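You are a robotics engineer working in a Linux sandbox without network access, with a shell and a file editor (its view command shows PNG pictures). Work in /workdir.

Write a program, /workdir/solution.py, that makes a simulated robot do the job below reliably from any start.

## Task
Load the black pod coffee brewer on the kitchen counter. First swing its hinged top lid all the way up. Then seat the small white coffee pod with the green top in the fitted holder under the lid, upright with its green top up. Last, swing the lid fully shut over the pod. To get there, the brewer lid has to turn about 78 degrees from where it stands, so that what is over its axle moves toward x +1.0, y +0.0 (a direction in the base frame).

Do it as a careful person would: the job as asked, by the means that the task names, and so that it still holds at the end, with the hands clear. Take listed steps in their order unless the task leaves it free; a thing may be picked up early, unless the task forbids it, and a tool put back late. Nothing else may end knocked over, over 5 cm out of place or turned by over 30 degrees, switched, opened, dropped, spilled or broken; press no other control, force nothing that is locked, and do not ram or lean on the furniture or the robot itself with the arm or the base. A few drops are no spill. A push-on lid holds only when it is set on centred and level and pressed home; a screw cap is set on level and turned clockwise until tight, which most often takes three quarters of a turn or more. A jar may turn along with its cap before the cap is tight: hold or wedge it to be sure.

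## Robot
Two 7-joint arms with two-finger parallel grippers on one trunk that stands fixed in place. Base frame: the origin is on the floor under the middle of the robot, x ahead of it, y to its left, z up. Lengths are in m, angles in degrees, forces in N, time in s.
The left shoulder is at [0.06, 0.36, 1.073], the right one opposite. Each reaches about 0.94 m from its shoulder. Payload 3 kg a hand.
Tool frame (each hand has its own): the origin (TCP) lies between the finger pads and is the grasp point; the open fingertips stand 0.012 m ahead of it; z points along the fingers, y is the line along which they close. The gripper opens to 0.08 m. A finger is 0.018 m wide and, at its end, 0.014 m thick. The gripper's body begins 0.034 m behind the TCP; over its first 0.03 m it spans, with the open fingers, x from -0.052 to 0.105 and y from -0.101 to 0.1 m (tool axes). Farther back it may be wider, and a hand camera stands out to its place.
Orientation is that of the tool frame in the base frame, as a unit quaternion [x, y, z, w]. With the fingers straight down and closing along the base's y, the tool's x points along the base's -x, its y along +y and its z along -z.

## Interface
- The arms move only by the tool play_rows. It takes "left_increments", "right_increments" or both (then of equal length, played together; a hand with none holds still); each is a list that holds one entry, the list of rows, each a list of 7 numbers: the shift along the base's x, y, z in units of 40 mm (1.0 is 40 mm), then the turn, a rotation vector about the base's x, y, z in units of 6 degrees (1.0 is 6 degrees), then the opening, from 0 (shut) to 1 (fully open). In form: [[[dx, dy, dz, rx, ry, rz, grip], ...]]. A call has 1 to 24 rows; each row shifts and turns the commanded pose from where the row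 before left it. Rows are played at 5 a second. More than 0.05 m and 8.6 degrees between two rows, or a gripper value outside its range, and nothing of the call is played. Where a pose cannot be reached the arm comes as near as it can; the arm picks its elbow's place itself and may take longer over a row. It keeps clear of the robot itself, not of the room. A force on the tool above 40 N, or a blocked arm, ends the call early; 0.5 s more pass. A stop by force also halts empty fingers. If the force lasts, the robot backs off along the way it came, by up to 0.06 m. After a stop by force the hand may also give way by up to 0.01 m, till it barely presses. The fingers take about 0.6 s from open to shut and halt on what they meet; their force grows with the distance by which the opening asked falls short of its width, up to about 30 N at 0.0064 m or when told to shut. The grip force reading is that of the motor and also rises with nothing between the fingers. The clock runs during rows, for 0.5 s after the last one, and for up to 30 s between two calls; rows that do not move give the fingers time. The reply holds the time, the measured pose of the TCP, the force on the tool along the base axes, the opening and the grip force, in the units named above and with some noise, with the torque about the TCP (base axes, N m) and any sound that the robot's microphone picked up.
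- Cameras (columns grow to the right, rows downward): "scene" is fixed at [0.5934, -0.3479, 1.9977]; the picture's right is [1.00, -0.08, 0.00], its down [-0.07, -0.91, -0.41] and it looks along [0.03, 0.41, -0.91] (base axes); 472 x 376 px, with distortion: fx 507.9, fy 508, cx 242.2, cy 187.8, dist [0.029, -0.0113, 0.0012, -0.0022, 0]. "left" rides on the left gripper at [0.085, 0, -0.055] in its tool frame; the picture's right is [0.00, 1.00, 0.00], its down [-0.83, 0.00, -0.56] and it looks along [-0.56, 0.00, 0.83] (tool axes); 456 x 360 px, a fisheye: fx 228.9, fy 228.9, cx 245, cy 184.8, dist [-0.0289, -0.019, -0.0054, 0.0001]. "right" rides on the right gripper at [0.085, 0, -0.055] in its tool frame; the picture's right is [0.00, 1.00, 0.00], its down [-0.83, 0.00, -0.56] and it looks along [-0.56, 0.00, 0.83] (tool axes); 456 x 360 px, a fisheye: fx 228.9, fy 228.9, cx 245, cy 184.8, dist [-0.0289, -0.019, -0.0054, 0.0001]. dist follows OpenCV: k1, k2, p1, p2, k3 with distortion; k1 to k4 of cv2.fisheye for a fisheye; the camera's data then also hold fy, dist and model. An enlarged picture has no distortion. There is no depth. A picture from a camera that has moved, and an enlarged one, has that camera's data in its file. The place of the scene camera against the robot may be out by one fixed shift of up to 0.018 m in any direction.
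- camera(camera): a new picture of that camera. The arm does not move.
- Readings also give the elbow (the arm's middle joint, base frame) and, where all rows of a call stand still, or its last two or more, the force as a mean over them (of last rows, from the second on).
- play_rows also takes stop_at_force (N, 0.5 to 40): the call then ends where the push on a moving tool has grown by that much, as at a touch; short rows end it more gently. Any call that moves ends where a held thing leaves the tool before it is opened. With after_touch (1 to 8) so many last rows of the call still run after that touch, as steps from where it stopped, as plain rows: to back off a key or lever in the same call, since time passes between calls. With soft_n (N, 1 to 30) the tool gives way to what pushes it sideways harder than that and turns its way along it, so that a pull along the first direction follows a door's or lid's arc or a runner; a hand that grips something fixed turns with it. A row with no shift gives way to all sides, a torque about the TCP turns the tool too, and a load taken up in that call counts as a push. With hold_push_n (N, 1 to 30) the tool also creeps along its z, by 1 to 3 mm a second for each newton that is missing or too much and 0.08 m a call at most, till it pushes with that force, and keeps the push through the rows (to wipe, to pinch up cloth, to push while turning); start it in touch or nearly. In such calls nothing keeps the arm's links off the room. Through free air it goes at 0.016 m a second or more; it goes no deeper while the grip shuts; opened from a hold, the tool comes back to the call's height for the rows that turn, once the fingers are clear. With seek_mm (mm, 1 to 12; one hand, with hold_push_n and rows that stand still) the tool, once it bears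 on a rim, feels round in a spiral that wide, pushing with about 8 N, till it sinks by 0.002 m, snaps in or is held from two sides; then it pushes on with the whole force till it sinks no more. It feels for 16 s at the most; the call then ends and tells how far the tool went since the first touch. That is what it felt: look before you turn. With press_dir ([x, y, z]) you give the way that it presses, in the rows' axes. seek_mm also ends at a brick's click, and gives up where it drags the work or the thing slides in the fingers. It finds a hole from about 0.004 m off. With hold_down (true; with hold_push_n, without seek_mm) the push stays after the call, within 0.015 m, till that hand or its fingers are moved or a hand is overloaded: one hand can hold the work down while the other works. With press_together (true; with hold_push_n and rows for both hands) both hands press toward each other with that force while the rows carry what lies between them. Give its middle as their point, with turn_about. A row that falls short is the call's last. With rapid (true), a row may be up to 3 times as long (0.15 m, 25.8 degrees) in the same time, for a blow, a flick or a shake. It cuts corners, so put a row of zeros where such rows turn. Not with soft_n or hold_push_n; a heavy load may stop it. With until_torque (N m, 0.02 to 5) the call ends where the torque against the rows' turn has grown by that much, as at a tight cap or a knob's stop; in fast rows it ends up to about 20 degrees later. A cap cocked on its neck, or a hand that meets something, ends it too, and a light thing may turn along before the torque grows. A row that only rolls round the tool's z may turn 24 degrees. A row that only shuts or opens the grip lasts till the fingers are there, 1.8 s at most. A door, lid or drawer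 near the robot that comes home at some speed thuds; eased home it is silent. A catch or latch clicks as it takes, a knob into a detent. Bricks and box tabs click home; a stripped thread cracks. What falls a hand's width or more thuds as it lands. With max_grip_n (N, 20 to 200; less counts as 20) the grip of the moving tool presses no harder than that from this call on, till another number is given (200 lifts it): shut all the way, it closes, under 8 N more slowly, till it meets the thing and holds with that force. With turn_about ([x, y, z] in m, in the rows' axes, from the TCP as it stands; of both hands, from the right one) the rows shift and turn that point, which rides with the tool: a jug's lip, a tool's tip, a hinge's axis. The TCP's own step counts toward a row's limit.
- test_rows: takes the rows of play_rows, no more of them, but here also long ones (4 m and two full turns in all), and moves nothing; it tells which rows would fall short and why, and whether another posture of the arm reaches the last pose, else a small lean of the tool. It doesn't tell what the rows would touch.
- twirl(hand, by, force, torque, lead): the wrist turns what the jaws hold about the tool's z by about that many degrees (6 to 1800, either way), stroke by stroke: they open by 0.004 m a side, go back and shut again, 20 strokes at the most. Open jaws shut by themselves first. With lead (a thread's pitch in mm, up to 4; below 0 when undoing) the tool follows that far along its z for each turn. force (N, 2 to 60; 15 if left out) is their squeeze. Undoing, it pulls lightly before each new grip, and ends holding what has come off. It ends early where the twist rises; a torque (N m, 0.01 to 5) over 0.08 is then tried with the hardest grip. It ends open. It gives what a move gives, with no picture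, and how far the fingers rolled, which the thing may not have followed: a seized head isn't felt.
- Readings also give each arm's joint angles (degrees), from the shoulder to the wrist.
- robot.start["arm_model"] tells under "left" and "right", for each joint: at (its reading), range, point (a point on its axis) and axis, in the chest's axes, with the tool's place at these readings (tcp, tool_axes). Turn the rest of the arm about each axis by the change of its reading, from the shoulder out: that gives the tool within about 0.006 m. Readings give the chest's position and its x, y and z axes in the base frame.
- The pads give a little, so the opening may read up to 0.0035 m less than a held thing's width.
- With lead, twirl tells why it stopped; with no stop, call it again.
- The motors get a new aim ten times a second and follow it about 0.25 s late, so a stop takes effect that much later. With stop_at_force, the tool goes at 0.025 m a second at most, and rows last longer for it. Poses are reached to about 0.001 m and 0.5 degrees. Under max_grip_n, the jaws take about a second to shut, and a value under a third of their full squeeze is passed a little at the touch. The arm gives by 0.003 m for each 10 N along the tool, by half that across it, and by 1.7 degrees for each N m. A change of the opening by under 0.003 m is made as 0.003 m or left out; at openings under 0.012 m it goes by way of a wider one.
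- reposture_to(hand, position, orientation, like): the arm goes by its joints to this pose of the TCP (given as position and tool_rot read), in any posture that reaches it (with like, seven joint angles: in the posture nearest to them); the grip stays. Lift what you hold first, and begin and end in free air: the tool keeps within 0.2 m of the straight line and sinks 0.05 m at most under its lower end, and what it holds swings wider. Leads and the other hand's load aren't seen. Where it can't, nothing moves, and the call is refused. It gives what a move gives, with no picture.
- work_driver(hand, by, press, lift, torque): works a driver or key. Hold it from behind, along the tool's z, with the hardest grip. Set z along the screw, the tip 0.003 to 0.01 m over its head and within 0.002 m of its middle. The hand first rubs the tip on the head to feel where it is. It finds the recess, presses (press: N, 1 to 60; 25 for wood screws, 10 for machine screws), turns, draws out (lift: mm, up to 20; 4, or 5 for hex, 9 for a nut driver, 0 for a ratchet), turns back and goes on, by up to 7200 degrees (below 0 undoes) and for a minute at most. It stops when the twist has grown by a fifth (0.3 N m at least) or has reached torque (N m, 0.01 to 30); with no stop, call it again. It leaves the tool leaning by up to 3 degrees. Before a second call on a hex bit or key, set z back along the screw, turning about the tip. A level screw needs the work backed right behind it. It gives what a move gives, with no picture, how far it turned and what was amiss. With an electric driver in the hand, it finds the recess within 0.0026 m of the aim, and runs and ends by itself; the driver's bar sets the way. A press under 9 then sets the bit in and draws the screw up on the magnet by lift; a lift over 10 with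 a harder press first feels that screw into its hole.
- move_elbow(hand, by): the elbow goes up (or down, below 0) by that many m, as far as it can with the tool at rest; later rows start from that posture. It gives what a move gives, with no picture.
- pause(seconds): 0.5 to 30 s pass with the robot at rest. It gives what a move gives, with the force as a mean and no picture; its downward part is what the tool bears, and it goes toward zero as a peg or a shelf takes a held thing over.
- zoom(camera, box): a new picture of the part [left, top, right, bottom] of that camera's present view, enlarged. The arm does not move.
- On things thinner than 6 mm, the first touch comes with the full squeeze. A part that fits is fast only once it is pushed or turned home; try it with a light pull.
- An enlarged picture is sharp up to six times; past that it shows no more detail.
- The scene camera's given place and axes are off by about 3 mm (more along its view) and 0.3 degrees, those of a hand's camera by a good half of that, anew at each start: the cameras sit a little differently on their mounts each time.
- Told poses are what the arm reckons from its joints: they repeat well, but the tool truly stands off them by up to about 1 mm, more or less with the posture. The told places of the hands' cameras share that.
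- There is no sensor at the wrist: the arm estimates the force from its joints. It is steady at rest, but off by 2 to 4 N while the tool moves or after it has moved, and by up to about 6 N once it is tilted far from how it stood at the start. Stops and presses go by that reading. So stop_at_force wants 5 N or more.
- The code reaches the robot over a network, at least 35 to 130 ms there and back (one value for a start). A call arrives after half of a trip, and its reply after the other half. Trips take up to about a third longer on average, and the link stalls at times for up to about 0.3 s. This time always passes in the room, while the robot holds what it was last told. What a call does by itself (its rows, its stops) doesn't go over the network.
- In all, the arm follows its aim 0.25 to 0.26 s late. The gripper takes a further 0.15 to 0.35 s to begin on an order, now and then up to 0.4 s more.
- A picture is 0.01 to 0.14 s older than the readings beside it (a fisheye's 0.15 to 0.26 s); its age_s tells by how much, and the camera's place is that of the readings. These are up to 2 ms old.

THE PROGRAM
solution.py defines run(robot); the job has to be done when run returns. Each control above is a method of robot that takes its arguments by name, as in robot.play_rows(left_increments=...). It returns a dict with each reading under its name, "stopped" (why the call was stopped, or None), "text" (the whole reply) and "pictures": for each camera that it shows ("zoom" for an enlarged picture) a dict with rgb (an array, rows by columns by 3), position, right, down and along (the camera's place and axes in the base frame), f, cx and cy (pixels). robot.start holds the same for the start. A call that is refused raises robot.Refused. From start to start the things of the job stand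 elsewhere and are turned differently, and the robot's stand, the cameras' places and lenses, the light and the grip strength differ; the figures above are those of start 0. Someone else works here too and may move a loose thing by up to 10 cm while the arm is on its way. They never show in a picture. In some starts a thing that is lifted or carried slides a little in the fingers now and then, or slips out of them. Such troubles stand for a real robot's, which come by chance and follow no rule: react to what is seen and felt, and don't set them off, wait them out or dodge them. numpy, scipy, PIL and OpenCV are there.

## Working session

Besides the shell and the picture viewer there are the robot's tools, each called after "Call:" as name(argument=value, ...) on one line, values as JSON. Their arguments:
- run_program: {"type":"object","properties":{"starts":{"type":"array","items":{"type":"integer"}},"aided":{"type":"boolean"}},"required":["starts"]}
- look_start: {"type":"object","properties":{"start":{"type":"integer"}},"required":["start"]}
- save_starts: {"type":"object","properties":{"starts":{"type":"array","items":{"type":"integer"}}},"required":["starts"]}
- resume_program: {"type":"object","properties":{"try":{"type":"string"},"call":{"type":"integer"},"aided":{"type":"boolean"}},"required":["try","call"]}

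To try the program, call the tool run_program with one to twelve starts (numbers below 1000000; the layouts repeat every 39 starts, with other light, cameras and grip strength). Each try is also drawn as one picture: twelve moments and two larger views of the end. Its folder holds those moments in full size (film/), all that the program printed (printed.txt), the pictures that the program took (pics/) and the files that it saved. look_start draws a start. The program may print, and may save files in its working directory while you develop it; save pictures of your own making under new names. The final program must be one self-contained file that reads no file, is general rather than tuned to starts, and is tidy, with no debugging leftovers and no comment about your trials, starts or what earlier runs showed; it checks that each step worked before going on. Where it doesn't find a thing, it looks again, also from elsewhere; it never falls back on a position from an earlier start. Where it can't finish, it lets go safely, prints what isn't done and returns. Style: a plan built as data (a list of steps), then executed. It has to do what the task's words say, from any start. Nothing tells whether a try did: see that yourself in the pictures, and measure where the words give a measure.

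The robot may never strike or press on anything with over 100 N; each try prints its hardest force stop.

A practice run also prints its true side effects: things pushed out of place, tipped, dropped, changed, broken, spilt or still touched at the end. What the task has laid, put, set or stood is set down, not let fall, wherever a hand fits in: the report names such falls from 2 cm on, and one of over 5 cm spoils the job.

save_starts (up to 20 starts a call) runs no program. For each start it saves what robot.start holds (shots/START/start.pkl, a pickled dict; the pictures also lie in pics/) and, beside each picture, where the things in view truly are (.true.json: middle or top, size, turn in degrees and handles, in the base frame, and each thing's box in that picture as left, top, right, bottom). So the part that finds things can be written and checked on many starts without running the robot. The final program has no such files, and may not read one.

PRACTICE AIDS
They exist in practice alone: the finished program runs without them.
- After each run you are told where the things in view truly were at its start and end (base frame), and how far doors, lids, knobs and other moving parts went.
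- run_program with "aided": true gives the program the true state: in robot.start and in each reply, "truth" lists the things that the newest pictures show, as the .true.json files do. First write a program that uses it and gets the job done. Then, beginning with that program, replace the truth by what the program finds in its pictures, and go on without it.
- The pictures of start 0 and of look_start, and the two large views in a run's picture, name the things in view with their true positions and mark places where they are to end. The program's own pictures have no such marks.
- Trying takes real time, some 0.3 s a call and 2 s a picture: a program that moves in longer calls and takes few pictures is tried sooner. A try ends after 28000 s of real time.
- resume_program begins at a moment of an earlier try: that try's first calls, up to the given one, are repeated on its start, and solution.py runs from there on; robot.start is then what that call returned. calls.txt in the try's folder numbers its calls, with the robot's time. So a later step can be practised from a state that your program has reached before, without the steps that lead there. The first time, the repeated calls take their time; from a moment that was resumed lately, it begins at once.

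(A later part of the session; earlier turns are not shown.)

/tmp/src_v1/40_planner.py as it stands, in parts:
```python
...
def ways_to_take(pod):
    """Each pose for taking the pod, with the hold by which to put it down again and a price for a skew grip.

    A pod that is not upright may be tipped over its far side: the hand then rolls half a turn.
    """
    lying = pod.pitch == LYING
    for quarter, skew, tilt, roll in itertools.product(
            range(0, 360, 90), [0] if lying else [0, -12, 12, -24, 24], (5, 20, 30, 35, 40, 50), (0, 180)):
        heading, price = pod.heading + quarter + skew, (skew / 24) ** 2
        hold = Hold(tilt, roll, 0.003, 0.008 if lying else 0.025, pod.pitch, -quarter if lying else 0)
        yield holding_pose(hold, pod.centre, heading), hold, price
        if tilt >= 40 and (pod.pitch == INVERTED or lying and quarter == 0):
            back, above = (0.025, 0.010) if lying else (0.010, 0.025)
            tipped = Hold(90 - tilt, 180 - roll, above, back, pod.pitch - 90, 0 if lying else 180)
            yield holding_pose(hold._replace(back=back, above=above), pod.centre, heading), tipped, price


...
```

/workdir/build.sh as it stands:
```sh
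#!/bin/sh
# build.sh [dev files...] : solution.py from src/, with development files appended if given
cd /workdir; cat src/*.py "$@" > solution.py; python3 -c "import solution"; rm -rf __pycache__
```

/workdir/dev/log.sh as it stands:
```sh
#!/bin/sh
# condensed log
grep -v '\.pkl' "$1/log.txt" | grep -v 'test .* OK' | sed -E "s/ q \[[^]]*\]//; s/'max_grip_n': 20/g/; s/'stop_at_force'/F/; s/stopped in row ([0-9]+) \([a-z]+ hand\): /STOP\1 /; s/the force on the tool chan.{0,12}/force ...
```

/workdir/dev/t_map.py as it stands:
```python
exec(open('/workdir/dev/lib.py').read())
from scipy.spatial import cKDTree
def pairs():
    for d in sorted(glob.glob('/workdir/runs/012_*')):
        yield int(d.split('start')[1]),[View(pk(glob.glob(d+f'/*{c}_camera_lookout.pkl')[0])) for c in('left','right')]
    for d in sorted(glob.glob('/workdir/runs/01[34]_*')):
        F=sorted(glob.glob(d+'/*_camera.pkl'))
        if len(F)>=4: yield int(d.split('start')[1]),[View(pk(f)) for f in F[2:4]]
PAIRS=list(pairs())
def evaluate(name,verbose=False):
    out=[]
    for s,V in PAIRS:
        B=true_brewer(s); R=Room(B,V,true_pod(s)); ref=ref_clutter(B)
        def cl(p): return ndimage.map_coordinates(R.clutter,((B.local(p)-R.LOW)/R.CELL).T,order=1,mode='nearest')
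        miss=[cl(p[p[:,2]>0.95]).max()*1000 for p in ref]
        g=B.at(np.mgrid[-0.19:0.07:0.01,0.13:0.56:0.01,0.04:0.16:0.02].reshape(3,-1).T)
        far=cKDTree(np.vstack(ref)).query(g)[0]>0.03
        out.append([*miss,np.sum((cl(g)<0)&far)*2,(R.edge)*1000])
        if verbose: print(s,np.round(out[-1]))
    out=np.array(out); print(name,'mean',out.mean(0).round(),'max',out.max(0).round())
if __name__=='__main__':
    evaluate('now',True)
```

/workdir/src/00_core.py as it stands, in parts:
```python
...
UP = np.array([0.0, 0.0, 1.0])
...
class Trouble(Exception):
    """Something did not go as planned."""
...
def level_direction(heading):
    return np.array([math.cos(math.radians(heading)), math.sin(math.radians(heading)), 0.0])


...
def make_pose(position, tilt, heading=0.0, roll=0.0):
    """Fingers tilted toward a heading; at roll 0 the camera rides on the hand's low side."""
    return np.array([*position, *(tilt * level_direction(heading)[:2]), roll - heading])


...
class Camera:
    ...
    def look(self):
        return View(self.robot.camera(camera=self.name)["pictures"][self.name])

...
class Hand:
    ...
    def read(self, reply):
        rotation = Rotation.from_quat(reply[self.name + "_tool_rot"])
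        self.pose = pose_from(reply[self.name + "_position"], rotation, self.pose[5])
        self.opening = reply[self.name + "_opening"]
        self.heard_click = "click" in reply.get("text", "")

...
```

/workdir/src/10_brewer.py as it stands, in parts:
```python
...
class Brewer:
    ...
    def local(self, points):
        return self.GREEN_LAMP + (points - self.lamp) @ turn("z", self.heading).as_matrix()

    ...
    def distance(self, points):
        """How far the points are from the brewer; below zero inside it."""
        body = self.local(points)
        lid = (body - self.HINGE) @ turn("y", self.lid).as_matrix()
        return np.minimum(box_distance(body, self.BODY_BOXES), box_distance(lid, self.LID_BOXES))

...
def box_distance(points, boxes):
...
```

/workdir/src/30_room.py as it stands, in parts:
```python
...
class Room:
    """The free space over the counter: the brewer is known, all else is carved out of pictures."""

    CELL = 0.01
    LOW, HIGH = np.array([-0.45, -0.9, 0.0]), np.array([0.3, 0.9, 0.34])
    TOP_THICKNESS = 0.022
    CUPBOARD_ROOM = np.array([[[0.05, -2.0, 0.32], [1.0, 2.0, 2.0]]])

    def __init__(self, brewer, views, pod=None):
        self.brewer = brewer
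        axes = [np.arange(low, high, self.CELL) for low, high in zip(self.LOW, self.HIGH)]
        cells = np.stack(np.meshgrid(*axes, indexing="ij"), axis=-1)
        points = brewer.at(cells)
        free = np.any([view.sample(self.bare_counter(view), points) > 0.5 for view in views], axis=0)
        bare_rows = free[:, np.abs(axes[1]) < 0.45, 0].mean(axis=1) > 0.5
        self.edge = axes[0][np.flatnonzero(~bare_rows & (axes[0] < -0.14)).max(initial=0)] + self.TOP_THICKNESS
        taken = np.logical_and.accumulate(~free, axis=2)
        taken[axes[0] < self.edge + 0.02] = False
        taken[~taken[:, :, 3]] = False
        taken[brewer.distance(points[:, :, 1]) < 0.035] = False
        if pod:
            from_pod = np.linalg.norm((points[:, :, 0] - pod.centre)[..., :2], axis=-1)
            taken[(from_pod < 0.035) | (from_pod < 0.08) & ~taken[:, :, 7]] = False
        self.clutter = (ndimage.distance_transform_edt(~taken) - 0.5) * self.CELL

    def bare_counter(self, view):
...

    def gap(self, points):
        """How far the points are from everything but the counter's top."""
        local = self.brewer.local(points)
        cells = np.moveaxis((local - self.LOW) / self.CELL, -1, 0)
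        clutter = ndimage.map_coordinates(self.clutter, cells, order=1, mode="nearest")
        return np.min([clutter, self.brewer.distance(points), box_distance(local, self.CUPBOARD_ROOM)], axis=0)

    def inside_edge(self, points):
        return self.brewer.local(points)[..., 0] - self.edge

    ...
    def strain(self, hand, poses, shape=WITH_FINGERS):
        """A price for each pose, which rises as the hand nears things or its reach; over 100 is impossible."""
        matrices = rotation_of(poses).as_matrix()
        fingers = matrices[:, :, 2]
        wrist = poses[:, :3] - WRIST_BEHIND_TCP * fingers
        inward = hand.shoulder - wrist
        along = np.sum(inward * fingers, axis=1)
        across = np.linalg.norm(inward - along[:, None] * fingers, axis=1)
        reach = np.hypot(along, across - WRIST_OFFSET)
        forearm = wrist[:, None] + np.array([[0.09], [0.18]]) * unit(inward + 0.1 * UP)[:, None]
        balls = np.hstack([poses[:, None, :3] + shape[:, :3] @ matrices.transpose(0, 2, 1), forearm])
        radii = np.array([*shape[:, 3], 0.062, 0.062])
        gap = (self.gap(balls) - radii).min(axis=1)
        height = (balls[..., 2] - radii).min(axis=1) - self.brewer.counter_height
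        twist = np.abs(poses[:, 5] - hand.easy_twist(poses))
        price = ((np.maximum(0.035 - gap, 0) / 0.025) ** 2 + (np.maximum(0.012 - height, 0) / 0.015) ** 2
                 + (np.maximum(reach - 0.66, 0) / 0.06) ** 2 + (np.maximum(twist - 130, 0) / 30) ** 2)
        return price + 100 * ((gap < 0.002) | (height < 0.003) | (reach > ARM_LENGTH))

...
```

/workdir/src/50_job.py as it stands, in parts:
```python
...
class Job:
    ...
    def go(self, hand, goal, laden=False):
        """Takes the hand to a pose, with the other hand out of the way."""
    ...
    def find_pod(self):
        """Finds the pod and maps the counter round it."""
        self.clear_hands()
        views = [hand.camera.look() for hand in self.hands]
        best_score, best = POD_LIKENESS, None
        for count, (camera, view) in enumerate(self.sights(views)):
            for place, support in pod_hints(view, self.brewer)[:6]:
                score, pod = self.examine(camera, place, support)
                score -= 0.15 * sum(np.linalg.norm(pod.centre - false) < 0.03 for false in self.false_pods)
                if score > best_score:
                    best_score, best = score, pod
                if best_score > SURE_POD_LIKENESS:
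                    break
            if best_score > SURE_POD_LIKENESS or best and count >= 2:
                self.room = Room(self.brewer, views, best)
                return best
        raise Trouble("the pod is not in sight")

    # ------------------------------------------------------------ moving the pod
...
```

```bash
cd /workdir && python3 - <<'E'
p='src/30_room.py'; s=open(p).read()
s=s.replace('''        self.clutter = (ndimage.distance_transform_edt(~taken) - 0.5) * self.CELL
''','''        depths = np.where(taken, 0.5 - ndimage.distance_transform_edt(taken), ndimage.distance_transform_edt(~taken) - 0.5)
        self.clutter = depths * self.CELL + self.OUTLINE_EXCESS
''')
s=s.replace("    TOP_THICKNESS = 0.022\n","    TOP_THICKNESS = 0.022\n    OUTLINE_EXCESS = 0.008\n")
a=s.index('        price = ((np.maximum(0.035'); b=s.index('        return price + 100')
s=s[:a]+'''        worries = [(0.04 - gap) / 0.03, (0.02 - gap) / 0.008, (0.012 - height) / 0.015,
                   (reach - 0.66) / 0.06, (twist - 130) / 30]
        price = np.sum(np.maximum(worries, 0) ** 2, axis=0)
'''+s[b:]
open(p,'w').write(s)
p='src/40_planner.py'; s=open(p).read()
s=s.replace('''    for quarter, skew, tilt, roll in itertools.product(
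            range(0, 360, 90), [0] if lying else [0, -12, 12, -24, 24], (5, 20, 30, 35, 40, 50), (0, 180)):
''','''    skews, tilts = [0] if lying else range(-36, 37, 9), (5, 20, 30, 35, 40, 50, 60)
    for quarter, skew, tilt, roll in itertools.product(range(0, 360, 90), skews, tilts, (0, 180)):
''')
s=s.replace("if tilt >= 40 and (pod.pitch","if 40 <= tilt <= 50 and (pod.pitch")
open(p,'w').write(s)
p='src/50_job.py'; s=open(p).read()
s=s.replace('''                self.room = Room(self.brewer, views, best)
                return best
        raise Trouble("the pod is not in sight")
''','''                self.map_counter(views, best)
                return best
        raise Trouble("the pod is not in sight")

    def map_counter(self, views, pod):
        """Maps the free space, with closer looks from two sides if the pod stands near something."""
        self.room = Room(self.brewer, views, pod)
        if self.room.clutter_gap(pod.centre[None])[0] < 0.11:
            hand = min(self.hands, key=lambda hand: np.linalg.norm(hand.shoulder - pod.centre))
            for heading in (-20, 45):
                with contextlib.suppress(Trouble):
                    self.go(hand, make_pose(pod.centre + 0.26 * UP - 0.15 * level_direction(heading), 15, heading))
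                    views = views + [hand.camera.look()]
            self.room = Room(self.brewer, views, pod)
''')
open(p,'w').write(s)
p='src/30_room.py'; s=open(p).read()
a=s.index('    def gap(self'); b=s.index('    def inside_edge')
s=s[:a]+'''    def clutter_gap(self, points):
        cells = np.moveaxis((self.brewer.local(points) - self.LOW) / self.CELL, -1, 0)
        return ndimage.map_coordinates(self.clutter, cells, order=1, mode="nearest")

    def gap(self, points):
        """How far the points are from everything but the counter's top."""
        cupboards = box_distance(self.brewer.local(points), self.CUPBOARD_ROOM)
        return np.min([self.clutter_gap(points), self.brewer.distance(points), cupboards], axis=0)

'''+s[b:]
open(p,'w').write(s)
E
sed -i 's/order=1,mode=.nearest.)$/order=1,mode="nearest")-R.OUTLINE_EXCESS/' dev/t_map.py; python3 dev/t_tight.py
```

```text
new mean [   3.    3.   10.   16. -210.] max [   7.    8.   34.   46. -208.]
0 [-0.07  0.24] 1.8 r SEAT pick t40 h43 tw-43 place t40 h0 tw0 pitch0 823 47 29 gap 158 way 145 158
15 [-0.05  0.19] 2.4 r SEAT pick t40 h1 tw-1 place t40 h0 tw0 pitch0 429 39 21 gap 135 way 135 135
18 [-0.05  0.24] 5.7 r spot pick t60 h20 tw-200 place t60 h0 tw-180 pitch0 286 61 31 gap 138 way 138 138
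19 [-0.09  0.42] 4.4 l spot pick t5 h62 tw-62 place t5 h-60 tw60 pitch0 312 68 76 gap 33 way 33 33
2 [-0.1   0.16] 2.3 r SEAT pick t40 h-13 tw13 place t40 h0 tw0 pitch0 294 61 27 gap 173 way 173 173
20 [-0.13  0.38] 2.3 r SEAT pick t40 h29 tw-29 place t40 h0 tw0 pitch0 710 67 28 gap 123 way 123 123
22 [0.02 0.38] 6.8 l spot pick t30 h57 tw-57 place t30 h-45 tw45 pitch0 56 61 67 gap 28 way 18 28
9 [-0.06  0.4 ] 5.3 l spot pick t30 h61 tw-61 place t30 h-45 tw45 pitch0 172 65 73 gap 44 way 44 44
0 [-0.07  0.24] 1.8 r SEAT pick t40 h43 tw-43 place t40 h0 tw0 pitch0 823 47 29 gap 158 way 145 158
16 [-0.16  0.22] 2.6 r SEAT pick t40 h56 tw-56 place t40 h0 tw0 pitch0 1107 63 40 gap 230 way 230 175
9 [-0.06  0.4 ] 5.2 l spot pick t20 h61 tw-61 place t20 h-45 tw45 pitch0 228 65 75 gap 35 way 35 35
10 [-0.07  0.12] 2.6 l SEAT pick t40 h-69 tw69 place t40 h0 tw0 pitch0 250 71 28 gap 153 way 139 129
13 [-0.06  0.15] 3.3 r SEAT pick t40 h-34 tw34 place t40 h0 tw0 pitch0 227 61 20 gap 138 way 138 138
17 [-0.03  0.16] 4.5 l spot pick t30 h-61 tw61 place t30 h-45 tw45 pitch0 179 63 77 gap 117 way 99 98
22 [0.02 0.38] 6.8 l spot pick t30 h57 tw-57 place t30 h-45 tw45 pitch0 56 61 67 gap 28 way 18 28
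25 [-0.08  0.45] 5.2 l spot pick t35 h31 tw-31 place t35 h-45 tw45 pitch0 122 75 75 gap 37 way 37 37
26 [0.03 0.4 ] 8.0 l spot pick t30 h60 tw-60 place t30 h-45 tw45 pitch0 40 61 67 gap 11 way 9 11
31 [-0.06  0.44] 6.1 l spot pick t60 h17 tw163 place t60 h-30 tw210 pitch0 82 63 75 gap 24 way 24 24
35 [0.03 0.4 ] 9.1 l spot pick t35 h58 tw-58 place t35 h-45 tw45 pitch0 28 61 61 gap 6 way 6 6
38 [-0.07  0.46] 6.2 l SEAT pick t40 h21 tw-21 place t40 h0 tw0 pitch0 30 77 44 gap 9 way 9 9
7 [0.03 0.26] 2.1 l SEAT pick t40 h-21 tw21 place t40 h0 tw0 pitch0 246 61 36 gap 46 way 46 46
8 [-0.17  0.15] 2.1 r SEAT pick t40 h-2 tw2 place t40 h0 tw0 pitch0 1021 79 48 gap 253 way 253 191
```

```bash
cd /workdir && ./build.sh dev/spy.py dev/main.py
```

```text
(no output)
```

Call:
run_program(starts=[3,26,35,38,31,18,21,24,27,28], aided=true)

```text
start 3: the program ran to its end; ended at 111 s after 69 calls; force stops 0; side effects: none; picture: runs/015_start3/film.png
truly, at the start (base frame, m): brewer lid middle [0.835, -0.12, 1.173], turned to -0.0 degrees (shut 0.0, open 80.0); decaf coffee pod middle [0.79, 0.037, 0.932], turned -144.0 degrees
truly, at the end (base frame, m): brewer lid middle [0.835, -0.12, 1.173], turned to -0.0 degrees (shut 0.0, open 80.0); decaf coffee pod middle [0.831, -0.117, 1.132], turned -93.0 degrees; brew button middle [0.776, -0.16, 1.132], slid to -0.0 (shut 0.0, open 0.003)
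truly, parts that move: brewer lid turns from 0 (shut) to 80 (open) degrees: -0 at the start, -0 to 80 on the way, -0 at the end; brew button slides from 0 (shut) to 3 (open) mm: -0 at the start, -0 to -0 on the way, -0 at the end; cup size dial turns from 0 (shut) to 120 (open) degrees: 60 at the start, 60 to 60 on the way, 60 at the end; dishwasher start button slides from 0 (shut) to 3 (open) mm: -0 at the start, -0 to -0 on the way, -0 at the end; dishwasher dial turns from 0 (shut) to 120 (open) degrees: 0 at the start, 0 to 0 on the way, 0 at the end; bug lamp switch turns from 0 (shut) to 40 (open) degrees: -0 at the start, -0 to -0 on the way, -0 at the end; bug lamp tray slides from 0 (shut) to 60 (open) mm: 0 at the start, 0 to 0 on the way, 0 at the end; dishwasher door turns from 0 (shut) to 90 (open) degrees: 0 at the start, 0 to 0 on the way, 0 at the end
# plan_transfer: 3.6 r SEAT pick t40 h-35 tw35 place t40 h-1 tw1 pitch0
seat the pod upright in the holder: the pod did not go into the holder
Done: the pod is seated and the lid is shut.

start 26: the program ran to its end; ended at 162 s after 103 calls; force stops 0; side effects: none; picture: runs/015_start26/film.png
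truly, at the start (base frame, m): brewer lid middle [0.785, -0.12, 1.173], turned to -0.0 degrees (shut 0.0, open 80.0); decaf coffee pod middle [0.876, 0.28, 0.932], turned -84.0 degrees
truly, at the end (base frame, m): brewer lid middle [0.785, -0.12, 1.173], turned to -0.0 degrees (shut 0.0, open 80.0); decaf coffee pod middle [0.784, -0.12, 1.132], turned 178.0 degrees; brew button middle [0.726, -0.16, 1.132], slid to -0.0 (shut 0.0, open 0.003); cup size dial middle [0.722, -0.078, 1.132], turned to 60.0 degrees (shut 0.0, open 120.0)
truly, parts that move: brewer lid turns from 0 (shut) to 80 (open) degrees: -0 at the start, -0 to 80 on the way, -0 at the end; brew button slides from 0 (shut) to 3 (open) mm: -0 at the start, -0 to -0 on the way, -0 at the end; cup size dial turns from 0 (shut) to 120 (open) degrees: 60 at the start, 60 to 60 on the way, 60 at the end; dishwasher start button slides from 0 (shut) to 3 (open) mm: -0 at the start, -0 to -0 on the way, -0 at the end; dishwasher dial turns from 0 (shut) to 120 (open) degrees: 0 at the start, 0 to 0 on the way, 0 at the end; bug lamp switch turns from 0 (shut) to 40 (open) degrees: -0 at the start, -0 to -0 on the way, -0 at the end; radio tuning knob turns from 0 (shut) to 240 (open) degrees: 40 at the start, 40 to 40 on the way, 40 at the end; radio power button slides from 0 (shut) to 3 (open) mm: -0 at the start, -0 to -0 on the way, -0 at the end
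# plan_transfer: 8.2 l spot pick t35 h60 tw-60 place t35 h-45 tw45 pitch0
# plan_transfer: 2.1 r SEAT pick t40 h1 tw-1 place t40 h-1 tw1 pitch0
# plan_transfer: 2.1 r SEAT pick t40 h4 tw-4 place t40 h-1 tw1 pitch0
Done: the pod is seated and the lid is shut.

start 35: the program ran to its end; ended at 379 s after 222 calls; force stops 0; side effects: coffee pod tipped; picture: runs/015_start35/film.png
truly, at the start (base frame, m): brewer lid middle [0.785, -0.17, 1.173], turned to -0.0 degrees (shut 0.0, open 80.0); decaf coffee pod middle [0.877, 0.235, 0.932], turned -104.0 degrees; brew button middle [0.726, -0.21, 1.132], slid to -0.0 (shut 0.0, open 0.003); cup size dial middle [0.722, -0.128, 1.132], turned to 60.0 degrees (shut 0.0, open 120.0)
truly, at the end (base frame, m): brewer lid middle [0.836, -0.17, 1.231], turned to 80.0 degrees (shut 0.0, open 80.0); decaf coffee pod middle [0.712, 0.191, 0.925], turned 165.0 degrees; pod holder top [0.785, -0.17, 1.11], turned -90.0 degrees; brew button middle [0.726, -0.21, 1.132], slid to -0.0 (shut 0.0, open 0.003); cup size dial middle [0.723, -0.128, 1.132], turned to 60.0 degrees (shut 0.0, open 120.0)
truly, parts that move: brewer lid turns from 0 (shut) to 80 (open) degrees: -0 at the start, -0 to 80 on the way, 80 at the end; brew button slides from 0 (shut) to 3 (open) mm: -0 at the start, -0 to -0 on the way, -0 at the end; cup size dial turns from 0 (shut) to 120 (open) degrees: 60 at the start, 60 to 60 on the way, 60 at the end; dishwasher start button slides from 0 (shut) to 3 (open) mm: -0 at the start, -0 to -0 on the way, -0 at the end; dishwasher dial turns from 0 (shut) to 120 (open) degrees: 0 at the start, 0 to 0 on the way, 0 at the end; bug lamp switch turns from 0 (shut) to 40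 (open) degrees: -0 at the start, -0 to -0 on the way, -0 at the end; radio tuning knob turns from 0 (shut) to 240 (open) degrees: 40 at the start, 40 to 40 on the way, 40 at the end; radio power button slides from 0 (shut) to 3 (open) mm: -0 at the start, -0 to -0 on the way, -0 at the end
# plan_transfer: 8.4 l spot pick t35 h60 tw-60 place t35 h-45 tw45 pitch0
seat the pod upright in the holder: the left hand did not arrive (stopped in row 20 (left hand): the held thing left the tool; the commanded pose is now the measured one)
# plan_transfer: 3.4 l spot pick t5 h-7 tw7 place t5 h-60 tw60 pitch90
seat the pod upright in the holder: the left hand did not arrive (stopped in row 4 (left hand): the held thing left the tool; the commanded pose is now the measured one)
# plan_transfer: 3.3 r SEAT pick t50 h82 tw-262 place t40 h-1 tw1 pitch0
seat the pod upright in the holder: the pod is no longer where it was seen
# plan_transfer: 4.5 l spot pick t5 h-95 tw95 place t5 h-105 tw105 pitch90
# plan_transfer: 1.7 r SEAT pick t50 h75 tw-255 place t40 h-1 tw1 pitch0
seat the pod upright in the holder: the right hand did not arrive (out of reach)
# plan_transfer: 1.7 r SEAT pick t50 h75 tw-255 place t40 h-1 tw1 pitch0
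seat the pod upright in the holder: the right hand did not arrive (out of reach)
# plan_transfer: 1.7 r SEAT pick t50 h75 tw-255 place t40 h-1 tw1 pitch0
seat the pod upright in the holder: the right hand did not arrive (out of reach)
# plan_transfer: 1.7 r SEAT pick t50 h75 tw-255 place t40 h-1 tw1 pitch0
seat the pod upright in the holder: the right hand did not arrive (out of reach)
# plan_transfer: 1.7 r SEAT pick t50 h75 tw-255 place t40 h-1 tw1 pitch0
seat the pod upright in the holder: the right hand did not arrive (out of reach)
Not done: seat the pod upright in the holder; swing the lid fully shut

start 38: the program ran to its end; ended at 124 s after 76 calls; force stops 0; side effects: none; picture: runs/015_start38/film.png
truly, at the start (base frame, m): brewer lid middle [0.785, -0.07, 1.173], turned to -0.0 degrees (shut 0.0, open 80.0); decaf coffee pod middle [0.779, 0.392, 0.932], turned -78.0 degrees
truly, at the end (base frame, m): brewer lid middle [0.785, -0.07, 1.173], turned to -0.0 degrees (shut 0.0, open 80.0); decaf coffee pod middle [0.776, -0.072, 1.132], turned -96.0 degrees; brew button middle [0.726, -0.11, 1.132], slid to -0.0 (shut 0.0, open 0.003); cup size dial middle [0.723, -0.028, 1.132], turned to 60.0 degrees (shut 0.0, open 120.0)
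truly, parts that move: brewer lid turns from 0 (shut) to 80 (open) degrees: -0 at the start, -0 to 80 on the way, -0 at the end; brew button slides from 0 (shut) to 3 (open) mm: -0 at the start, -0 to -0 on the way, -0 at the end; cup size dial turns from 0 (shut) to 120 (open) degrees: 60 at the start, 60 to 60 on the way, 60 at the end; dishwasher start button slides from 0 (shut) to 3 (open) mm: -0 at the start, -0 to -0 on the way, -0 at the end; dishwasher dial turns from 0 (shut) to 120 (open) degrees: 0 at the start, 0 to 0 on the way, 0 at the end; bug lamp switch turns from 0 (shut) to 40 (open) degrees: -0 at the start, -0 to -0 on the way, -0 at the end; radio tuning knob turns from 0 (shut) to 240 (open) degrees: 40 at the start, 40 to 40 on the way, 40 at the end; radio power button slides from 0 (shut) to 3 (open) mm: -0 at the start, -0 to -0 on the way, -0 at the end
# plan_transfer: 4.3 l SEAT pick t40 h39 tw-39 place t40 h-1 tw1 pitch0
Done: the pod is seated and the lid is shut.

start 31: the program ran to its end; ended at 210 s after 123 calls; force stops 0; side effects: none; picture: runs/015_start31/film.png
truly, at the start (base frame, m): brewer lid middle [0.835, -0.17, 1.173], turned to -0.0 degrees (shut 0.0, open 80.0); decaf coffee pod middle [0.831, 0.271, 0.932], turned -1.0 degrees
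truly, at the end (base frame, m): brewer lid middle [0.835, -0.17, 1.173], turned to -0.0 degrees (shut 0.0, open 80.0); decaf coffee pod middle [0.842, -0.173, 1.132], turned -90.0 degrees; brew button middle [0.776, -0.21, 1.132], slid to -0.0 (shut 0.0, open 0.003); cup size dial middle [0.773, -0.128, 1.132], turned to 60.0 degrees (shut 0.0, open 120.0)
truly, parts that move: brewer lid turns from 0 (shut) to 80 (open) degrees: -0 at the start, -0 to 80 on the way, -0 at the end; brew button slides from 0 (shut) to 3 (open) mm: -0 at the start, -0 to -0 on the way, -0 at the end; cup size dial turns from 0 (shut) to 120 (open) degrees: 60 at the start, 60 to 60 on the way, 60 at the end; dishwasher start button slides from 0 (shut) to 3 (open) mm: -0 at the start, -0 to -0 on the way, -0 at the end; dishwasher dial turns from 0 (shut) to 120 (open) degrees: 0 at the start, 0 to 0 on the way, 0 at the end; bug lamp switch turns from 0 (shut) to 40 (open) degrees: -0 at the start, -0 to -0 on the way, -0 at the end; radio tuning knob turns from 0 (shut) to 240 (open) degrees: 40 at the start, 40 to 40 on the way, 40 at the end; radio power button slides from 0 (shut) to 3 (open) mm: -0 at the start, -0 to -0 on the way, -0 at the end
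# plan_transfer: 5.3 l spot pick t60 h9 tw171 place t60 h-30 tw210 pitch0
# plan_transfer: 1.8 r SEAT pick t40 h61 tw-61 place t40 h-0 tw0 pitch0
seat the pod upright in the holder: the pod is not in the hand
# plan_transfer: 2.1 r SEAT pick t40 h61 tw-61 place t40 h-0 tw0 pitch0
Done: the pod is seated and the lid is shut.

start 18: the program ran to its end; ended at 212 s after 174 calls; force stops 0; side effects: coffee pod tipped; coffee pod on the floor; coffee pod was dropped, not set down; picture: runs/015_start18/film.png
truly, at the start (base frame, m): brewer lid middle [0.835, -0.12, 1.173], turned to -0.0 degrees (shut 0.0, open 80.0); decaf coffee pod middle [0.841, 0.12, 0.932], turned -178.0 degrees
truly, at the end (base frame, m): brewer lid middle [0.885, -0.12, 1.231], turned to 79.5 degrees (shut 0.0, open 80.0); pod holder top [0.835, -0.12, 1.11], turned -90.0 degrees; brew button middle [0.776, -0.16, 1.132], slid to -0.0 (shut 0.0, open 0.003)
truly, parts that move: brewer lid turns from 0 (shut) to 80 (open) degrees: -0 at the start, -0 to 80 on the way, 79.5 at the end; brew button slides from 0 (shut) to 3 (open) mm: -0 at the start, -0 to -0 on the way, -0 at the end; cup size dial turns from 0 (shut) to 120 (open) degrees: 60 at the start, 60 to 60 on the way, 60 at the end; dishwasher start button slides from 0 (shut) to 3 (open) mm: -0 at the start, -0 to -0 on the way, -0 at the end; dishwasher dial turns from 0 (shut) to 120 (open) degrees: 0 at the start, 0 to 0 on the way, 0 at the end; bug lamp switch turns from 0 (shut) to 40 (open) degrees: -0 at the start, -0 to -0 on the way, -0 at the end; bug lamp tray slides from 0 (shut) to 60 (open) mm: 0 at the start, 0 to 0 on the way, 0 at the end; radio tuning knob turns from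 0 (shut) to 240 (open) degrees: 40 at the start, 40 to 40 on the way, 40 at the end
# plan_transfer: 4.3 l spot pick t20 h3 tw-3 place t20 h-45 tw45 pitch0
seat the pod upright in the holder: the left hand did not arrive (stopped in row 4 (left hand): the held thing left the tool; the commanded pose is now the measured one)
# plan_transfer: 1.4 r SEAT pick t50 h-1 tw-179 place t40 h-0 tw0 pitch0
seat the pod upright in the holder: the right hand did not arrive (stopped in row 6 (right hand): the held thing left the tool; the commanded pose is now the measured one)
seat the pod upright in the holder: no hand can take the pod where it is
seat the pod upright in the holder: no hand can take the pod where it is
seat the pod upright in the holder: no hand can take the pod where it is
seat the pod upright in the holder: no hand can take the pod where it is
seat the pod upright in the holder: no hand can take the pod where it is
seat the pod upright in the holder: no hand can take the pod where it is
Not done: seat the pod upright in the holder; swing the lid fully shut

start 21: the program ran to its end; ended at 145 s after 91 calls; force stops 0; side effects: none; picture: runs/015_start21/film.png
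truly, at the start (base frame, m): brewer lid middle [0.785, -0.07, 1.173], turned to -0.0 degrees (shut 0.0, open 80.0); decaf coffee pod middle [0.68, 0.075, 0.932], turned 23.0 degrees
truly, at the end (base frame, m): brewer lid middle [0.785, -0.07, 1.173], turned to -0.0 degrees (shut 0.0, open 80.0); decaf coffee pod middle [0.778, -0.071, 1.132], turned -1.0 degrees; brew button middle [0.726, -0.11, 1.132], slid to -0.0 (shut 0.0, open 0.003); cup size dial middle [0.722, -0.028, 1.132], turned to 60.0 degrees (shut 0.0, open 120.0)
truly, parts that move: brewer lid turns from 0 (shut) to 80 (open) degrees: -0 at the start, -0 to 80 on the way, -0 at the end; brew button slides from 0 (shut) to 3 (open) mm: -0 at the start, -0 to -0 on the way, -0 at the end; cup size dial turns from 0 (shut) to 120 (open) degrees: 60 at the start, 60 to 60 on the way, 60 at the end; dishwasher start button slides from 0 (shut) to 3 (open) mm: -0 at the start, -0 to -0 on the way, -0 at the end; dishwasher dial turns from 0 (shut) to 120 (open) degrees: 0 at the start, 0 to 0 on the way, 0 at the end; bug lamp switch turns from 0 (shut) to 40 (open) degrees: -0 at the start, -0 to -0 on the way, -0 at the end; dishwasher door turns from 0 (shut) to 90 (open) degrees: 0 at the start, 0 to 0 on the way, 0 at the end; bug lamp tray slides from 0 (shut) to 60 (open) mm: 0 at the start, 0 to 0 on the way, 0 at the end
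# plan_transfer: 2.1 r SEAT pick t40 h23 tw-23 place t40 h-1 tw1 pitch0
seat the pod upright in the holder: the pod is not in the hand
# plan_transfer: 1.7 r SEAT pick t40 h26 tw-26 place t40 h-1 tw1 pitch0
Done: the pod is seated and the lid is shut.

start 24: the program ran to its end; ended at 107 s after 68 calls; force stops 0; side effects: none; picture: runs/015_start24/film.png
truly, at the start (base frame, m): brewer lid middle [0.785, -0.12, 1.173], turned to -0.0 degrees (shut 0.0, open 80.0); decaf coffee pod middle [0.662, 0.222, 0.932], turned 80.0 degrees; brew button middle [0.726, -0.16, 1.132], slid to -0.0 (shut 0.0, open 0.003); cup size dial middle [0.722, -0.078, 1.132], turned to 60.0 degrees (shut 0.0, open 120.0)
truly, at the end (base frame, m): brewer lid middle [0.786, -0.12, 1.173], turned to -0.0 degrees (shut 0.0, open 80.0); decaf coffee pod middle [0.795, -0.112, 1.132], turned -3.0 degrees; brew button middle [0.727, -0.16, 1.132], slid to -0.0 (shut 0.0, open 0.003); cup size dial middle [0.723, -0.078, 1.132], turned to 60.0 degrees (shut 0.0, open 120.0)
truly, parts that move: brewer lid turns from 0 (shut) to 80 (open) degrees: -0 at the start, -0 to 80 on the way, -0 at the end; brew button slides from 0 (shut) to 3 (open) mm: -0 at the start, -0 to -0 on the way, -0 at the end; cup size dial turns from 0 (shut) to 120 (open) degrees: 60 at the start, 60 to 60 on the way, 60 at the end; dishwasher start button slides from 0 (shut) to 3 (open) mm: -0 at the start, -0 to -0 on the way, -0 at the end; dishwasher dial turns from 0 (shut) to 120 (open) degrees: 0 at the start, 0 to 0 on the way, 0 at the end; bug lamp switch turns from 0 (shut) to 40 (open) degrees: -0 at the start, -0 to -0 on the way, -0 at the end; radio tuning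 knob turns from 0 (shut) to 240 (open) degrees: 40 at the start, 40 to 40 on the way, 40 at the end; towel chest top drawer slides from 0 (shut) to 370 (open) mm: 0 at the start, 0 to 0 on the way, 0 at the end
# plan_transfer: 2.0 r SEAT pick t40 h80 tw-80 place t40 h-1 tw1 pitch0
Done: the pod is seated and the lid is shut.

start 27: the program ran to its end; ended at 135 s after 86 calls; force stops 1, the hardest at 51 N; side effects: none; picture: runs/015_start27/film.png
truly, at the start (base frame, m): brewer lid middle [0.835, -0.07, 1.173], turned to -0.0 degrees (shut 0.0, open 80.0); decaf coffee pod middle [0.795, 0.137, 0.932], turned -44.0 degrees
truly, at the end (base frame, m): brewer lid middle [0.835, -0.07, 1.173], turned to -0.0 degrees (shut 0.0, open 80.0); decaf coffee pod middle [0.835, -0.071, 1.132], turned -90.0 degrees
truly, parts that move: brewer lid turns from 0 (shut) to 80 (open) degrees: -0 at the start, -0 to 80 on the way, -0 at the end; cup size dial turns from 0 (shut) to 120 (open) degrees: 60 at the start, 60 to 60 on the way, 60 at the end; brew button slides from 0 (shut) to 3 (open) mm: -0 at the start, -0 to -0 on the way, -0 at the end; dishwasher start button slides from 0 (shut) to 3 (open) mm: -0 at the start, -0 to -0 on the way, -0 at the end; dishwasher dial turns from 0 (shut) to 120 (open) degrees: 0 at the start, 0 to 0 on the way, 0 at the end; bug lamp switch turns from 0 (shut) to 40 (open) degrees: -0 at the start, -0 to -0 on the way, -0 at the end; bug lamp tray slides from 0 (shut) to 60 (open) mm: 0 at the start, 0 to 0 on the way, 0 at the end; radio tuning knob turns from 0 (shut) to 240 (open) degrees: 40 at the start, 40 to 40 on the way, 40 at the end
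# plan_transfer: 2.2 r SEAT pick t40 h47 tw-47 place t40 h-1 tw1 pitch0
seat the pod upright in the holder: the right hand did not arrive (stopped in row 11 (left hand): the force on the tool passed its limit at 51 N (the readings are from after the stop) (hand on the other arm); the commanded pose is now the measured one)
# plan_transfer: 2.2 r SEAT pick t40 h47 tw-47 place t40 h-1 tw1 pitch0
Done: the pod is seated and the lid is shut.

start 28: the program ran to its end; ended at 146 s after 92 calls; force stops 0; side effects: none; picture: runs/015_start28/film.png
truly, at the start (base frame, m): brewer lid middle [0.785, -0.17, 1.173], turned to -0.0 degrees (shut 0.0, open 80.0); decaf coffee pod middle [0.877, 0.126, 0.932], turned 64.0 degrees
truly, at the end (base frame, m): brewer lid middle [0.787, -0.17, 1.173], turned to -0.0 degrees (shut 0.0, open 80.0); decaf coffee pod middle [0.784, -0.173, 1.132], turned -14.0 degrees; brew button middle [0.727, -0.21, 1.132], slid to -0.0 (shut 0.0, open 0.003); cup size dial middle [0.724, -0.128, 1.132], turned to 60.0 degrees (shut 0.0, open 120.0)
truly, parts that move: brewer lid turns from 0 (shut) to 80 (open) degrees: -0 at the start, -0 to 80 on the way, -0 at the end; brew button slides from 0 (shut) to 3 (open) mm: -0 at the start, -0 to -0 on the way, -0 at the end; cup size dial turns from 0 (shut) to 120 (open) degrees: 60 at the start, 60 to 60 on the way, 60 at the end; dishwasher start button slides from 0 (shut) to 3 (open) mm: -0 at the start, -0 to -0 on the way, -0 at the end; dishwasher dial turns from 0 (shut) to 120 (open) degrees: 0 at the start, 0 to 0 on the way, 0 at the end; bug lamp switch turns from 0 (shut) to 40 (open) degrees: -0 at the start, -0 to -0 on the way, -0 at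 the end; bug lamp tray slides from 0 (shut) to 60 (open) mm: 0 at the start, 0 to 0 on the way, 0 at the end; radio tuning knob turns from 0 (shut) to 240 (open) degrees: 40 at the start, 40 to 40 on the way, 40 at the end
# plan_transfer: 4.5 l spot pick t35 h-17 tw17 place t35 h-45 tw45 pitch0
# plan_transfer: 1.7 r SEAT pick t40 h46 tw-46 place t40 h0 tw-0 pitch0
Done: the pod is seated and the lid is shut.
```

```bash
cd /workdir && echo == 3; sh dev/log.sh runs/015_start3 | grep -A9 held_pod | cut -c1-200 | sed -E 's/lid \([^)]*\)//'; echo == 27; grep -B4 -A1 'passed its' runs/015_start27/log.txt | cut -c1-260; echo == 35;  grep -A14 'h75 tw-255' runs/015_start35/log.txt | head -16 | cut -c1-260 | sed -E 's/lid \([^)]*\)//'; echo == 18;  sh dev/log.sh runs/015_start18 | sed -E 's/lid \([^)]*\)//' | sed -n '22,52p' | cut -c1-170
```

```text
== 3
# held_pod: pitch 0 h -1 at [ 0.812 -0.118  1.2  ] err [4.2 1.2 0.2] tilt 0 yaw -90.0
44 t 67.7 r 4 {} [0.8367 -0.1195 1.2182] F [-1.0 -1.0 1.9] op 0.0297   pod ([0.832 -0.12 1.193] 0 -90.0)
45 t 69.3 r 21 {F: 6} [0.837 -0.1199 1.2023] F [-1.3 -0.3 1.9] op 0.0238 STOP6 the held thing l the tool;  pod ([0.831 -0.117 1.132] 0 -93.0)
46 t 70.3 r 2 {} [0.8366 -0.1194 1.226] F [-1.5 -1.0 2.6] op 0.0   pod ([0.831 -0.117 1.132] 0 -93.0)
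47 t 71.5 r 3 {g} [0.8369 -0.1198 1.2265] F [-1.5 -1.3 2.4] op 0.0   pod ([0.831 -0.117 1.132] 0 -93.0)
48 t 73.0 r 3 {g} [0.8369 -0.1199 1.2267] F [-1.6 -1.2 2.3] op 0.024   pod ([0.831 -0.117 1.132] 0 -93.0)
49 t 75.6 r 6 {F: 15} [0.8044 -0.1193 1.2651] F [-1.4 -1.5 2.0] op 0.024   pod ([0.831 -0.117 1.132] 0 -93.0)
51 t 79.3 r 14 {} [0.3802 -0.1995 1.3295] F [-0.4 -1.4 0.6] op 0.024   pod ([0.831 -0.117 1.132] 0 -93.0)
53 t 82.8 r 13 {} [0.7877 -0.118 1.2804] F [0.0 -1.3 1.7] op 0.024   pod ([0.831 -0.117 1.132] 0 -93.0)
# follow_brewer: [ 0.8964 -0.1194  0.9099]
== 27
== 35
# plan_transfer: 1.7 r SEAT pick t50 h75 tw-255 place t40 h-1 tw1 pitch0
131 test right OK
132 t 212.2 right 24 {} [0.5837, 0.0305, 1.119] F [-0.2, 0.7, 1.1] op 0.0799 q [136, -31, -94, 117, -27, 31, -110]  []  pod ([0.712, 0.191, 0.925], 90, 165.0)
133 t 215.7 right 15 {} [0.6891, 0.1494, 1.009] F [-0.9, 1.0, 0.4] op 0.0799 q [164, -88, -91, 83, -80, 42, -182]  []  pod ([0.712, 0.191, 0.925], 90, 165.0)
134 t 216.9 right 3 {'max_grip_n': 20} [0.6888, 0.1497, 1.0091] F [-0.8, 0.7, 0.3] op 0.0799 q [164, -88, -91, 83, -80, 42, -182]  []  pod ([0.712, 0.191, 0.925], 90, 165.0)
135 t 219.4 right 6 {'stop_at_force': 15} [0.6791, 0.1133, 1.0419] F [-0.5, 1.6, -0.7] op 0.0799 q [157, -83, -91, 90, -75, 41, -181]  []  pod ([0.712, 0.191, 0.925], 90, 165.0)
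136 test right OK
137 t 225.2 right 24 {} [0.4849, -0.0915, 1.2289] F [-0.1, 0.8, 1.7] op 0.0799 q [102, -47, -52, 125, -44, 66, -22]  []  pod ([0.712, 0.191, 0.925], 90, 165.0)
138 t 228.6 right 14 {} [0.3793, -0.2012, 1.3303] F [0.0, 0.5, 1.8] op 0.0799 q [71, -48, -20, 122, -31, 91, 51]  []  pod ([0.712, 0.191, 0.925], 90, 165.0)
139 test right OK
140 t 231.8 right 12 {} [0.7345, -0.1694, 1.2813] F [-1.1, 0.2, 1.2] op 0.0799 q [70, 16, -61, 88, 7, 53, 12]  []  pod ([0.712, 0.191, 0.925], 90, 165.0)
141 p141_right_zoom.pkl [174, 0, 316, 141]
# follow_brewer: [ 0.8446 -0.1711  0.9107]
142 p142_right_zoom.pkl [167, 41, 323, 196]
143 test right OK
--
== 18
35 t 56.0 l 7 {F: 8} [0.836 0.1199 0.9556] F [-0.9 0.2 3.4] op 0.0801   pod ([0.841 0.12 0.932] 0 -178.0)
36 t 59.6 l 3 {g} [0.836 0.1198 0.9559] F [-0.9 0.2 3.4] op 0.0297   pod ([0.841 0.12 0.932] 0 -176.0)
37 t 60.8 l 3 {g} [0.836 0.1198 0.9559] F [-0.9 0.1 3.4] op 0.0297   pod ([0.841 0.12 0.932] 0 -176.0)
38 t 62.0 l 6 {} [0.836 0.1199 1.0025] F [-1.0 -1.8 3.4] op 0.0162 STOP4 the held thing left the tool;   pod ([0.801 0.122 0.925] 90 169.0)
39 t 63.2 l 3 {g} [0.836 0.1198 1.0027] F [-0.6 -2.2 3.8] op 0.0   pod ([0.801 0.122 0.925] 90 169.0)
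40 t 64.8 l 3 {g} [0.836 0.1198 1.0026] F [-0.7 -2.2 3.9] op 0.0241   pod ([0.801 0.122 0.925] 90 169.0)
41 t 67.4 l 6 {F: 15} [0.8194 0.1182 1.0495] F [-1.2 -1.2 1.3] op 0.0241   pod ([0.801 0.122 0.925] 90 169.0)
43 t 71.8 l 17 {} [0.3786 0.3016 1.3296] F [-2.1 -1.8 1.2] op 0.0241   pod ([0.801 0.122 0.925] 90 169.0)
45 t 75.3 r 13 {} [0.7852 -0.1194 1.2791] F [1.0 -0.5 2.0] op 0.0238   pod ([0.801 0.122 0.925] 90 169.0)
# follow_brewer: [ 0.8948 -0.1203  0.9094]
49 t 79.0 r 13 {} [0.379 -0.1996 1.33] F [-0.4 -1.1 0.8] op 0.0238   pod ([0.801 0.122 0.925] 90 169.0)
# examine: l 0.92 pitch 90 h -1 at [0.797 0.124 0.924] err [-4.5  2.1 -0.6] tilt 90 yaw 169.0
# plan_transfer: 1.4 r SEAT pick t50 h-1 tw-179 place t40 h-0 tw0 pitch0
56 t 92.4 r 24 {} [0.7271 0.0879 1.0324] F [2.7 -2.0 3.7] op 0.0795   pod ([0.801 0.122 0.925] 90 169.0)
57 t 93.8 r 4 {} [0.7707 0.1238 0.9954] F [2.2 -0.6 2.6] op 0.0795   pod ([0.801 0.122 0.925] 90 169.0)
# examine: r 0.97 pitch 90 h -1 at [0.802 0.122 0.924] err [ 0.8  0.5 -0.6] tilt 90 yaw 169.0
59 t 95.3 r 2 {} [0.7766 0.1234 0.9944] F [3.4 -2.3 2.5] op 0.0795   pod ([0.801 0.122 0.925] 90 169.0)
60 t 98.3 r 7 {F: 8} [0.7768 0.123 0.9342] F [2.6 -0.9 2.7] op 0.0795   pod ([0.801 0.122 0.925] 90 169.0)
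61 t 101.6 r 3 {g} [0.7771 0.1238 0.9344] F [2.8 -1.3 1.7] op 0.0297   pod ([0.802 0.122 0.925] 90 -68.0)
62 t 102.8 r 3 {g} [0.7771 0.1238 0.9344] F [3.0 -1.4 1.8] op 0.0297   pod ([0.802 0.122 0.925] 90 -38.0)
63 t 104.4 r 5 {} [0.7762 0.1229 0.9944] F [3.9 -1.5 2.2] op 0.0297   pod ([0.801 0.122 0.985] 90 56.0)
65 t 107.0 r 24 {} [0.7765 0.0922 1.0965] F [3.6 -0.3 0.9] op 0.0 STOP6 the held thing l the tool; ['heard: thud thud thud']  pod ([-0.187 0.262 0.066] 110 93.0)
66 t 108.2 r 3 {g} [0.7764 0.0921 1.0962] F [3.2 -1.2 1.1] op 0.0   pod ([-0.299 0.666 0.015] 90 80.0)
67 t 109.8 r 3 {g} [0.7764 0.0921 1.0962] F [3.0 -1.1 1.0] op 0.0241   pod ([-0.299 0.666 0.015] 90 80.0)
68 t 112.3 r 6 {F: 15} [0.7392 0.0921 1.1299] F [2.6 -1.3 2.1] op 0.0241   pod ([-0.299 0.666 0.015] 90 80.0)
70 t 117.6 r 22 {} [0.3789 -0.1997 1.3296] F [1.0 -1.2 2.4] op 0.0241   pod ([-0.299 0.666 0.015] 90 80.0)
72 t 121.2 r 13 {} [0.7856 -0.1191 1.2791] F [0.8 0.3 1.1] op 0.0241   pod ([-0.299 0.666 0.015] 90 80.0)
# follow_brewer: [ 0.8948 -0.1203  0.9094]
76 t 124.9 r 13 {} [0.38 -0.1994 1.3291] F [0.1 -1.3 1.0] op 0.0241   pod ([-0.299 0.666 0.015] 90 80.0)
# examine: l 0.66 pitch 90 h 303 at [0.857 0.683 0.924] err [1156.1   17.   909.4] tilt 90 yaw 80.0
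# examine: l 0.80 pitch 90 h 295 at [1.07  0.712 0.924] err [1368.7   45.6  909.4] tilt 90 yaw 80.0
```

```bash
cd /workdir && cat > dev/carries.py <<'E'
import re,sys,glob,numpy as np
for d in sorted(sum([glob.glob(f'/workdir/runs/{a}_start*') for a in sys.argv[1:]],[])):
    seq=[];out=[];t0=None
    for l in open(d+'/log.txt'):
        m=re.match(r'\d+ t ([\d.]+) (\w+) (\d+) (\{.*?\}) (\[.*?\]) F .*? op ([\d.]+) .*pod \((\[.*?\]), (\d+)',l)
        if not m: continue
        t=float(m[1]); tcp=np.array(eval(m[5])); op=float(m[6]); pod=np.array(eval(m[7])); rel=(pod-tcp)*1000
        held=0.027<op<0.0315 and np.linalg.norm(rel)<50
        if held:
            if not seq: t0=t
            s=f'{np.hypot(*rel[:2]):.0f}/{rel[2]:.0f}/{m[8]}'
            if not seq or s!=seq[-1]: seq.append(s)
        elif seq:
            lost=op<0.027
            out.append(f'{seq[0]}>{seq[-1]}'+(f' LOST+{t-t0:.0f}s h{tcp[2]-0.935:.2f} d{np.hypot(*rel[:2]):.0f} z{pod[2]:.2f} t{m[8]}' if lost else '')); seq=[]
    print(d[14:].replace('_start',':'),' | '.join(out))
E
python3 dev/carries.py 013 014 015; grep -n 'row 11' -B5 -A2 runs/015_start27/log.txt | cut -c1-230
```

```text
013:0 9/-24/0>9/-24/3
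013:16 1/-25/0>3/-29/3
013:9 8/-26/0>7/-26/0 LOST+4s h0.08 d31 z0.93 t90 | 4/-8/90>4/-8/90 LOST+3s h0.05 d4 z0.93 t90 | 5/-10/90>5/-9/90 | 27/-10/90>12/-25/4
014:10 7/-26/0>6/-37/7 LOST+8s h0.29 d27 z1.18 t0 | 9/-26/0>9/-27/0
014:13 6/-27/0>5/-27/1
014:17 2/-26/0>2/-26/1 LOST+7s h0.05 d2 z0.93 t0 | 5/-25/0>5/-28/4
014:22 7/-26/0>6/-26/0 LOST+8s h0.08 d65 z0.93 t90 | 26/-11/90>26/-11/90 LOST+3s h0.06 d44 z0.93 t90 | 26/-11/90>12/-26/1
014:25 2/-27/0>2/-27/0 | 2/-27/0>2/-27/1
014:26 19/-26/1>19/-26/1 | 2/-25/0>3/-25/1
014:3 
014:31 10/-25/0>10/-25/0 | 0/-25/0>1/-25/1
014:35 12/-25/0>12/-25/1 LOST+6s h0.08 d88 z0.93 t90 | 3/-9/90>3/-9/90 | 26/-11/90>11/-25/1
014:38 3/-26/0>3/-26/1
014:7 3/-25/0>3/-26/0
014:8 7/-25/0>7/-24/0
015:18 5/-24/0>5/-24/0 LOST+2s h0.07 d35 z0.93 t90 | 25/-9/90>25/-9/90 LOST+5s h0.16 d978 z0.07 t110
015:21 1/-26/0>1/-27/0
015:24 5/-25/0>5/-25/0
015:26 3/-26/1>3/-44/0
015:27 2/-25/0>2/-30/0
015:28 8/-26/0>8/-26/0 | 4/-25/0>4/-29/1
015:3 5/-25/0>5/-25/0 LOST+10s h0.27 d7 z1.13 t0
015:31 9/-25/0>9/-25/0 | 1/-24/0>1/-24/0
015:35 13/-25/0>12/-25/0 LOST+8s h0.08 d75 z0.93 t90 | 4/-8/90>4/-8/90
015:38 8/-26/0>9/-26/0
31-# examine: left 0.94 pitch 0 h 137 at [0.793 0.135 0.932] err [-2.3 -2.5 -0. ] tilt 0 yaw -44.0
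32-29 test right OK
33-30 test right OK
34-# plan_transfer: 2.2 r SEAT pick t40 h47 tw-47 place t40 h-1 tw1 pitch0
35-31 test right OK
36:32 t 47.9 right 24 {} [0.3866, 0.1126, 1.3301] F [3.0, -1.0, -2.2] op 0.0801 q [2, -5, 55, 88, -11, 82, 58] stopped in row 11 (left hand): the force on the tool passed  [] lid (79.9, [0.895, -0.07, 1.172]) pod ([0.795, 0.137, 0
37-33 t 49.0 right 3 {'max_grip_n': 20} [0.3842, 0.1107, 1.3311] F [1.8, -0.4, -0.8] op 0.0801 q [2, -5, 56, 88, -12, 83, 58]  [] lid (79.9, [0.895, -0.07, 1.172]) pod ([0.795, 0.137, 0.932], 0, -44.0)
38-34 t 51.6 right 6 {'stop_at_force': 15} [0.3668, 0.1094, 1.3776] F [0.1, 0.7, -1.7] op 0.0801 q [4, -2, 58, 78, -15, 91, 60]  [] lid (79.9, [0.895, -0.07, 1.172]) pod ([0.795, 0.137, 0.932], 0, -44.0)
```

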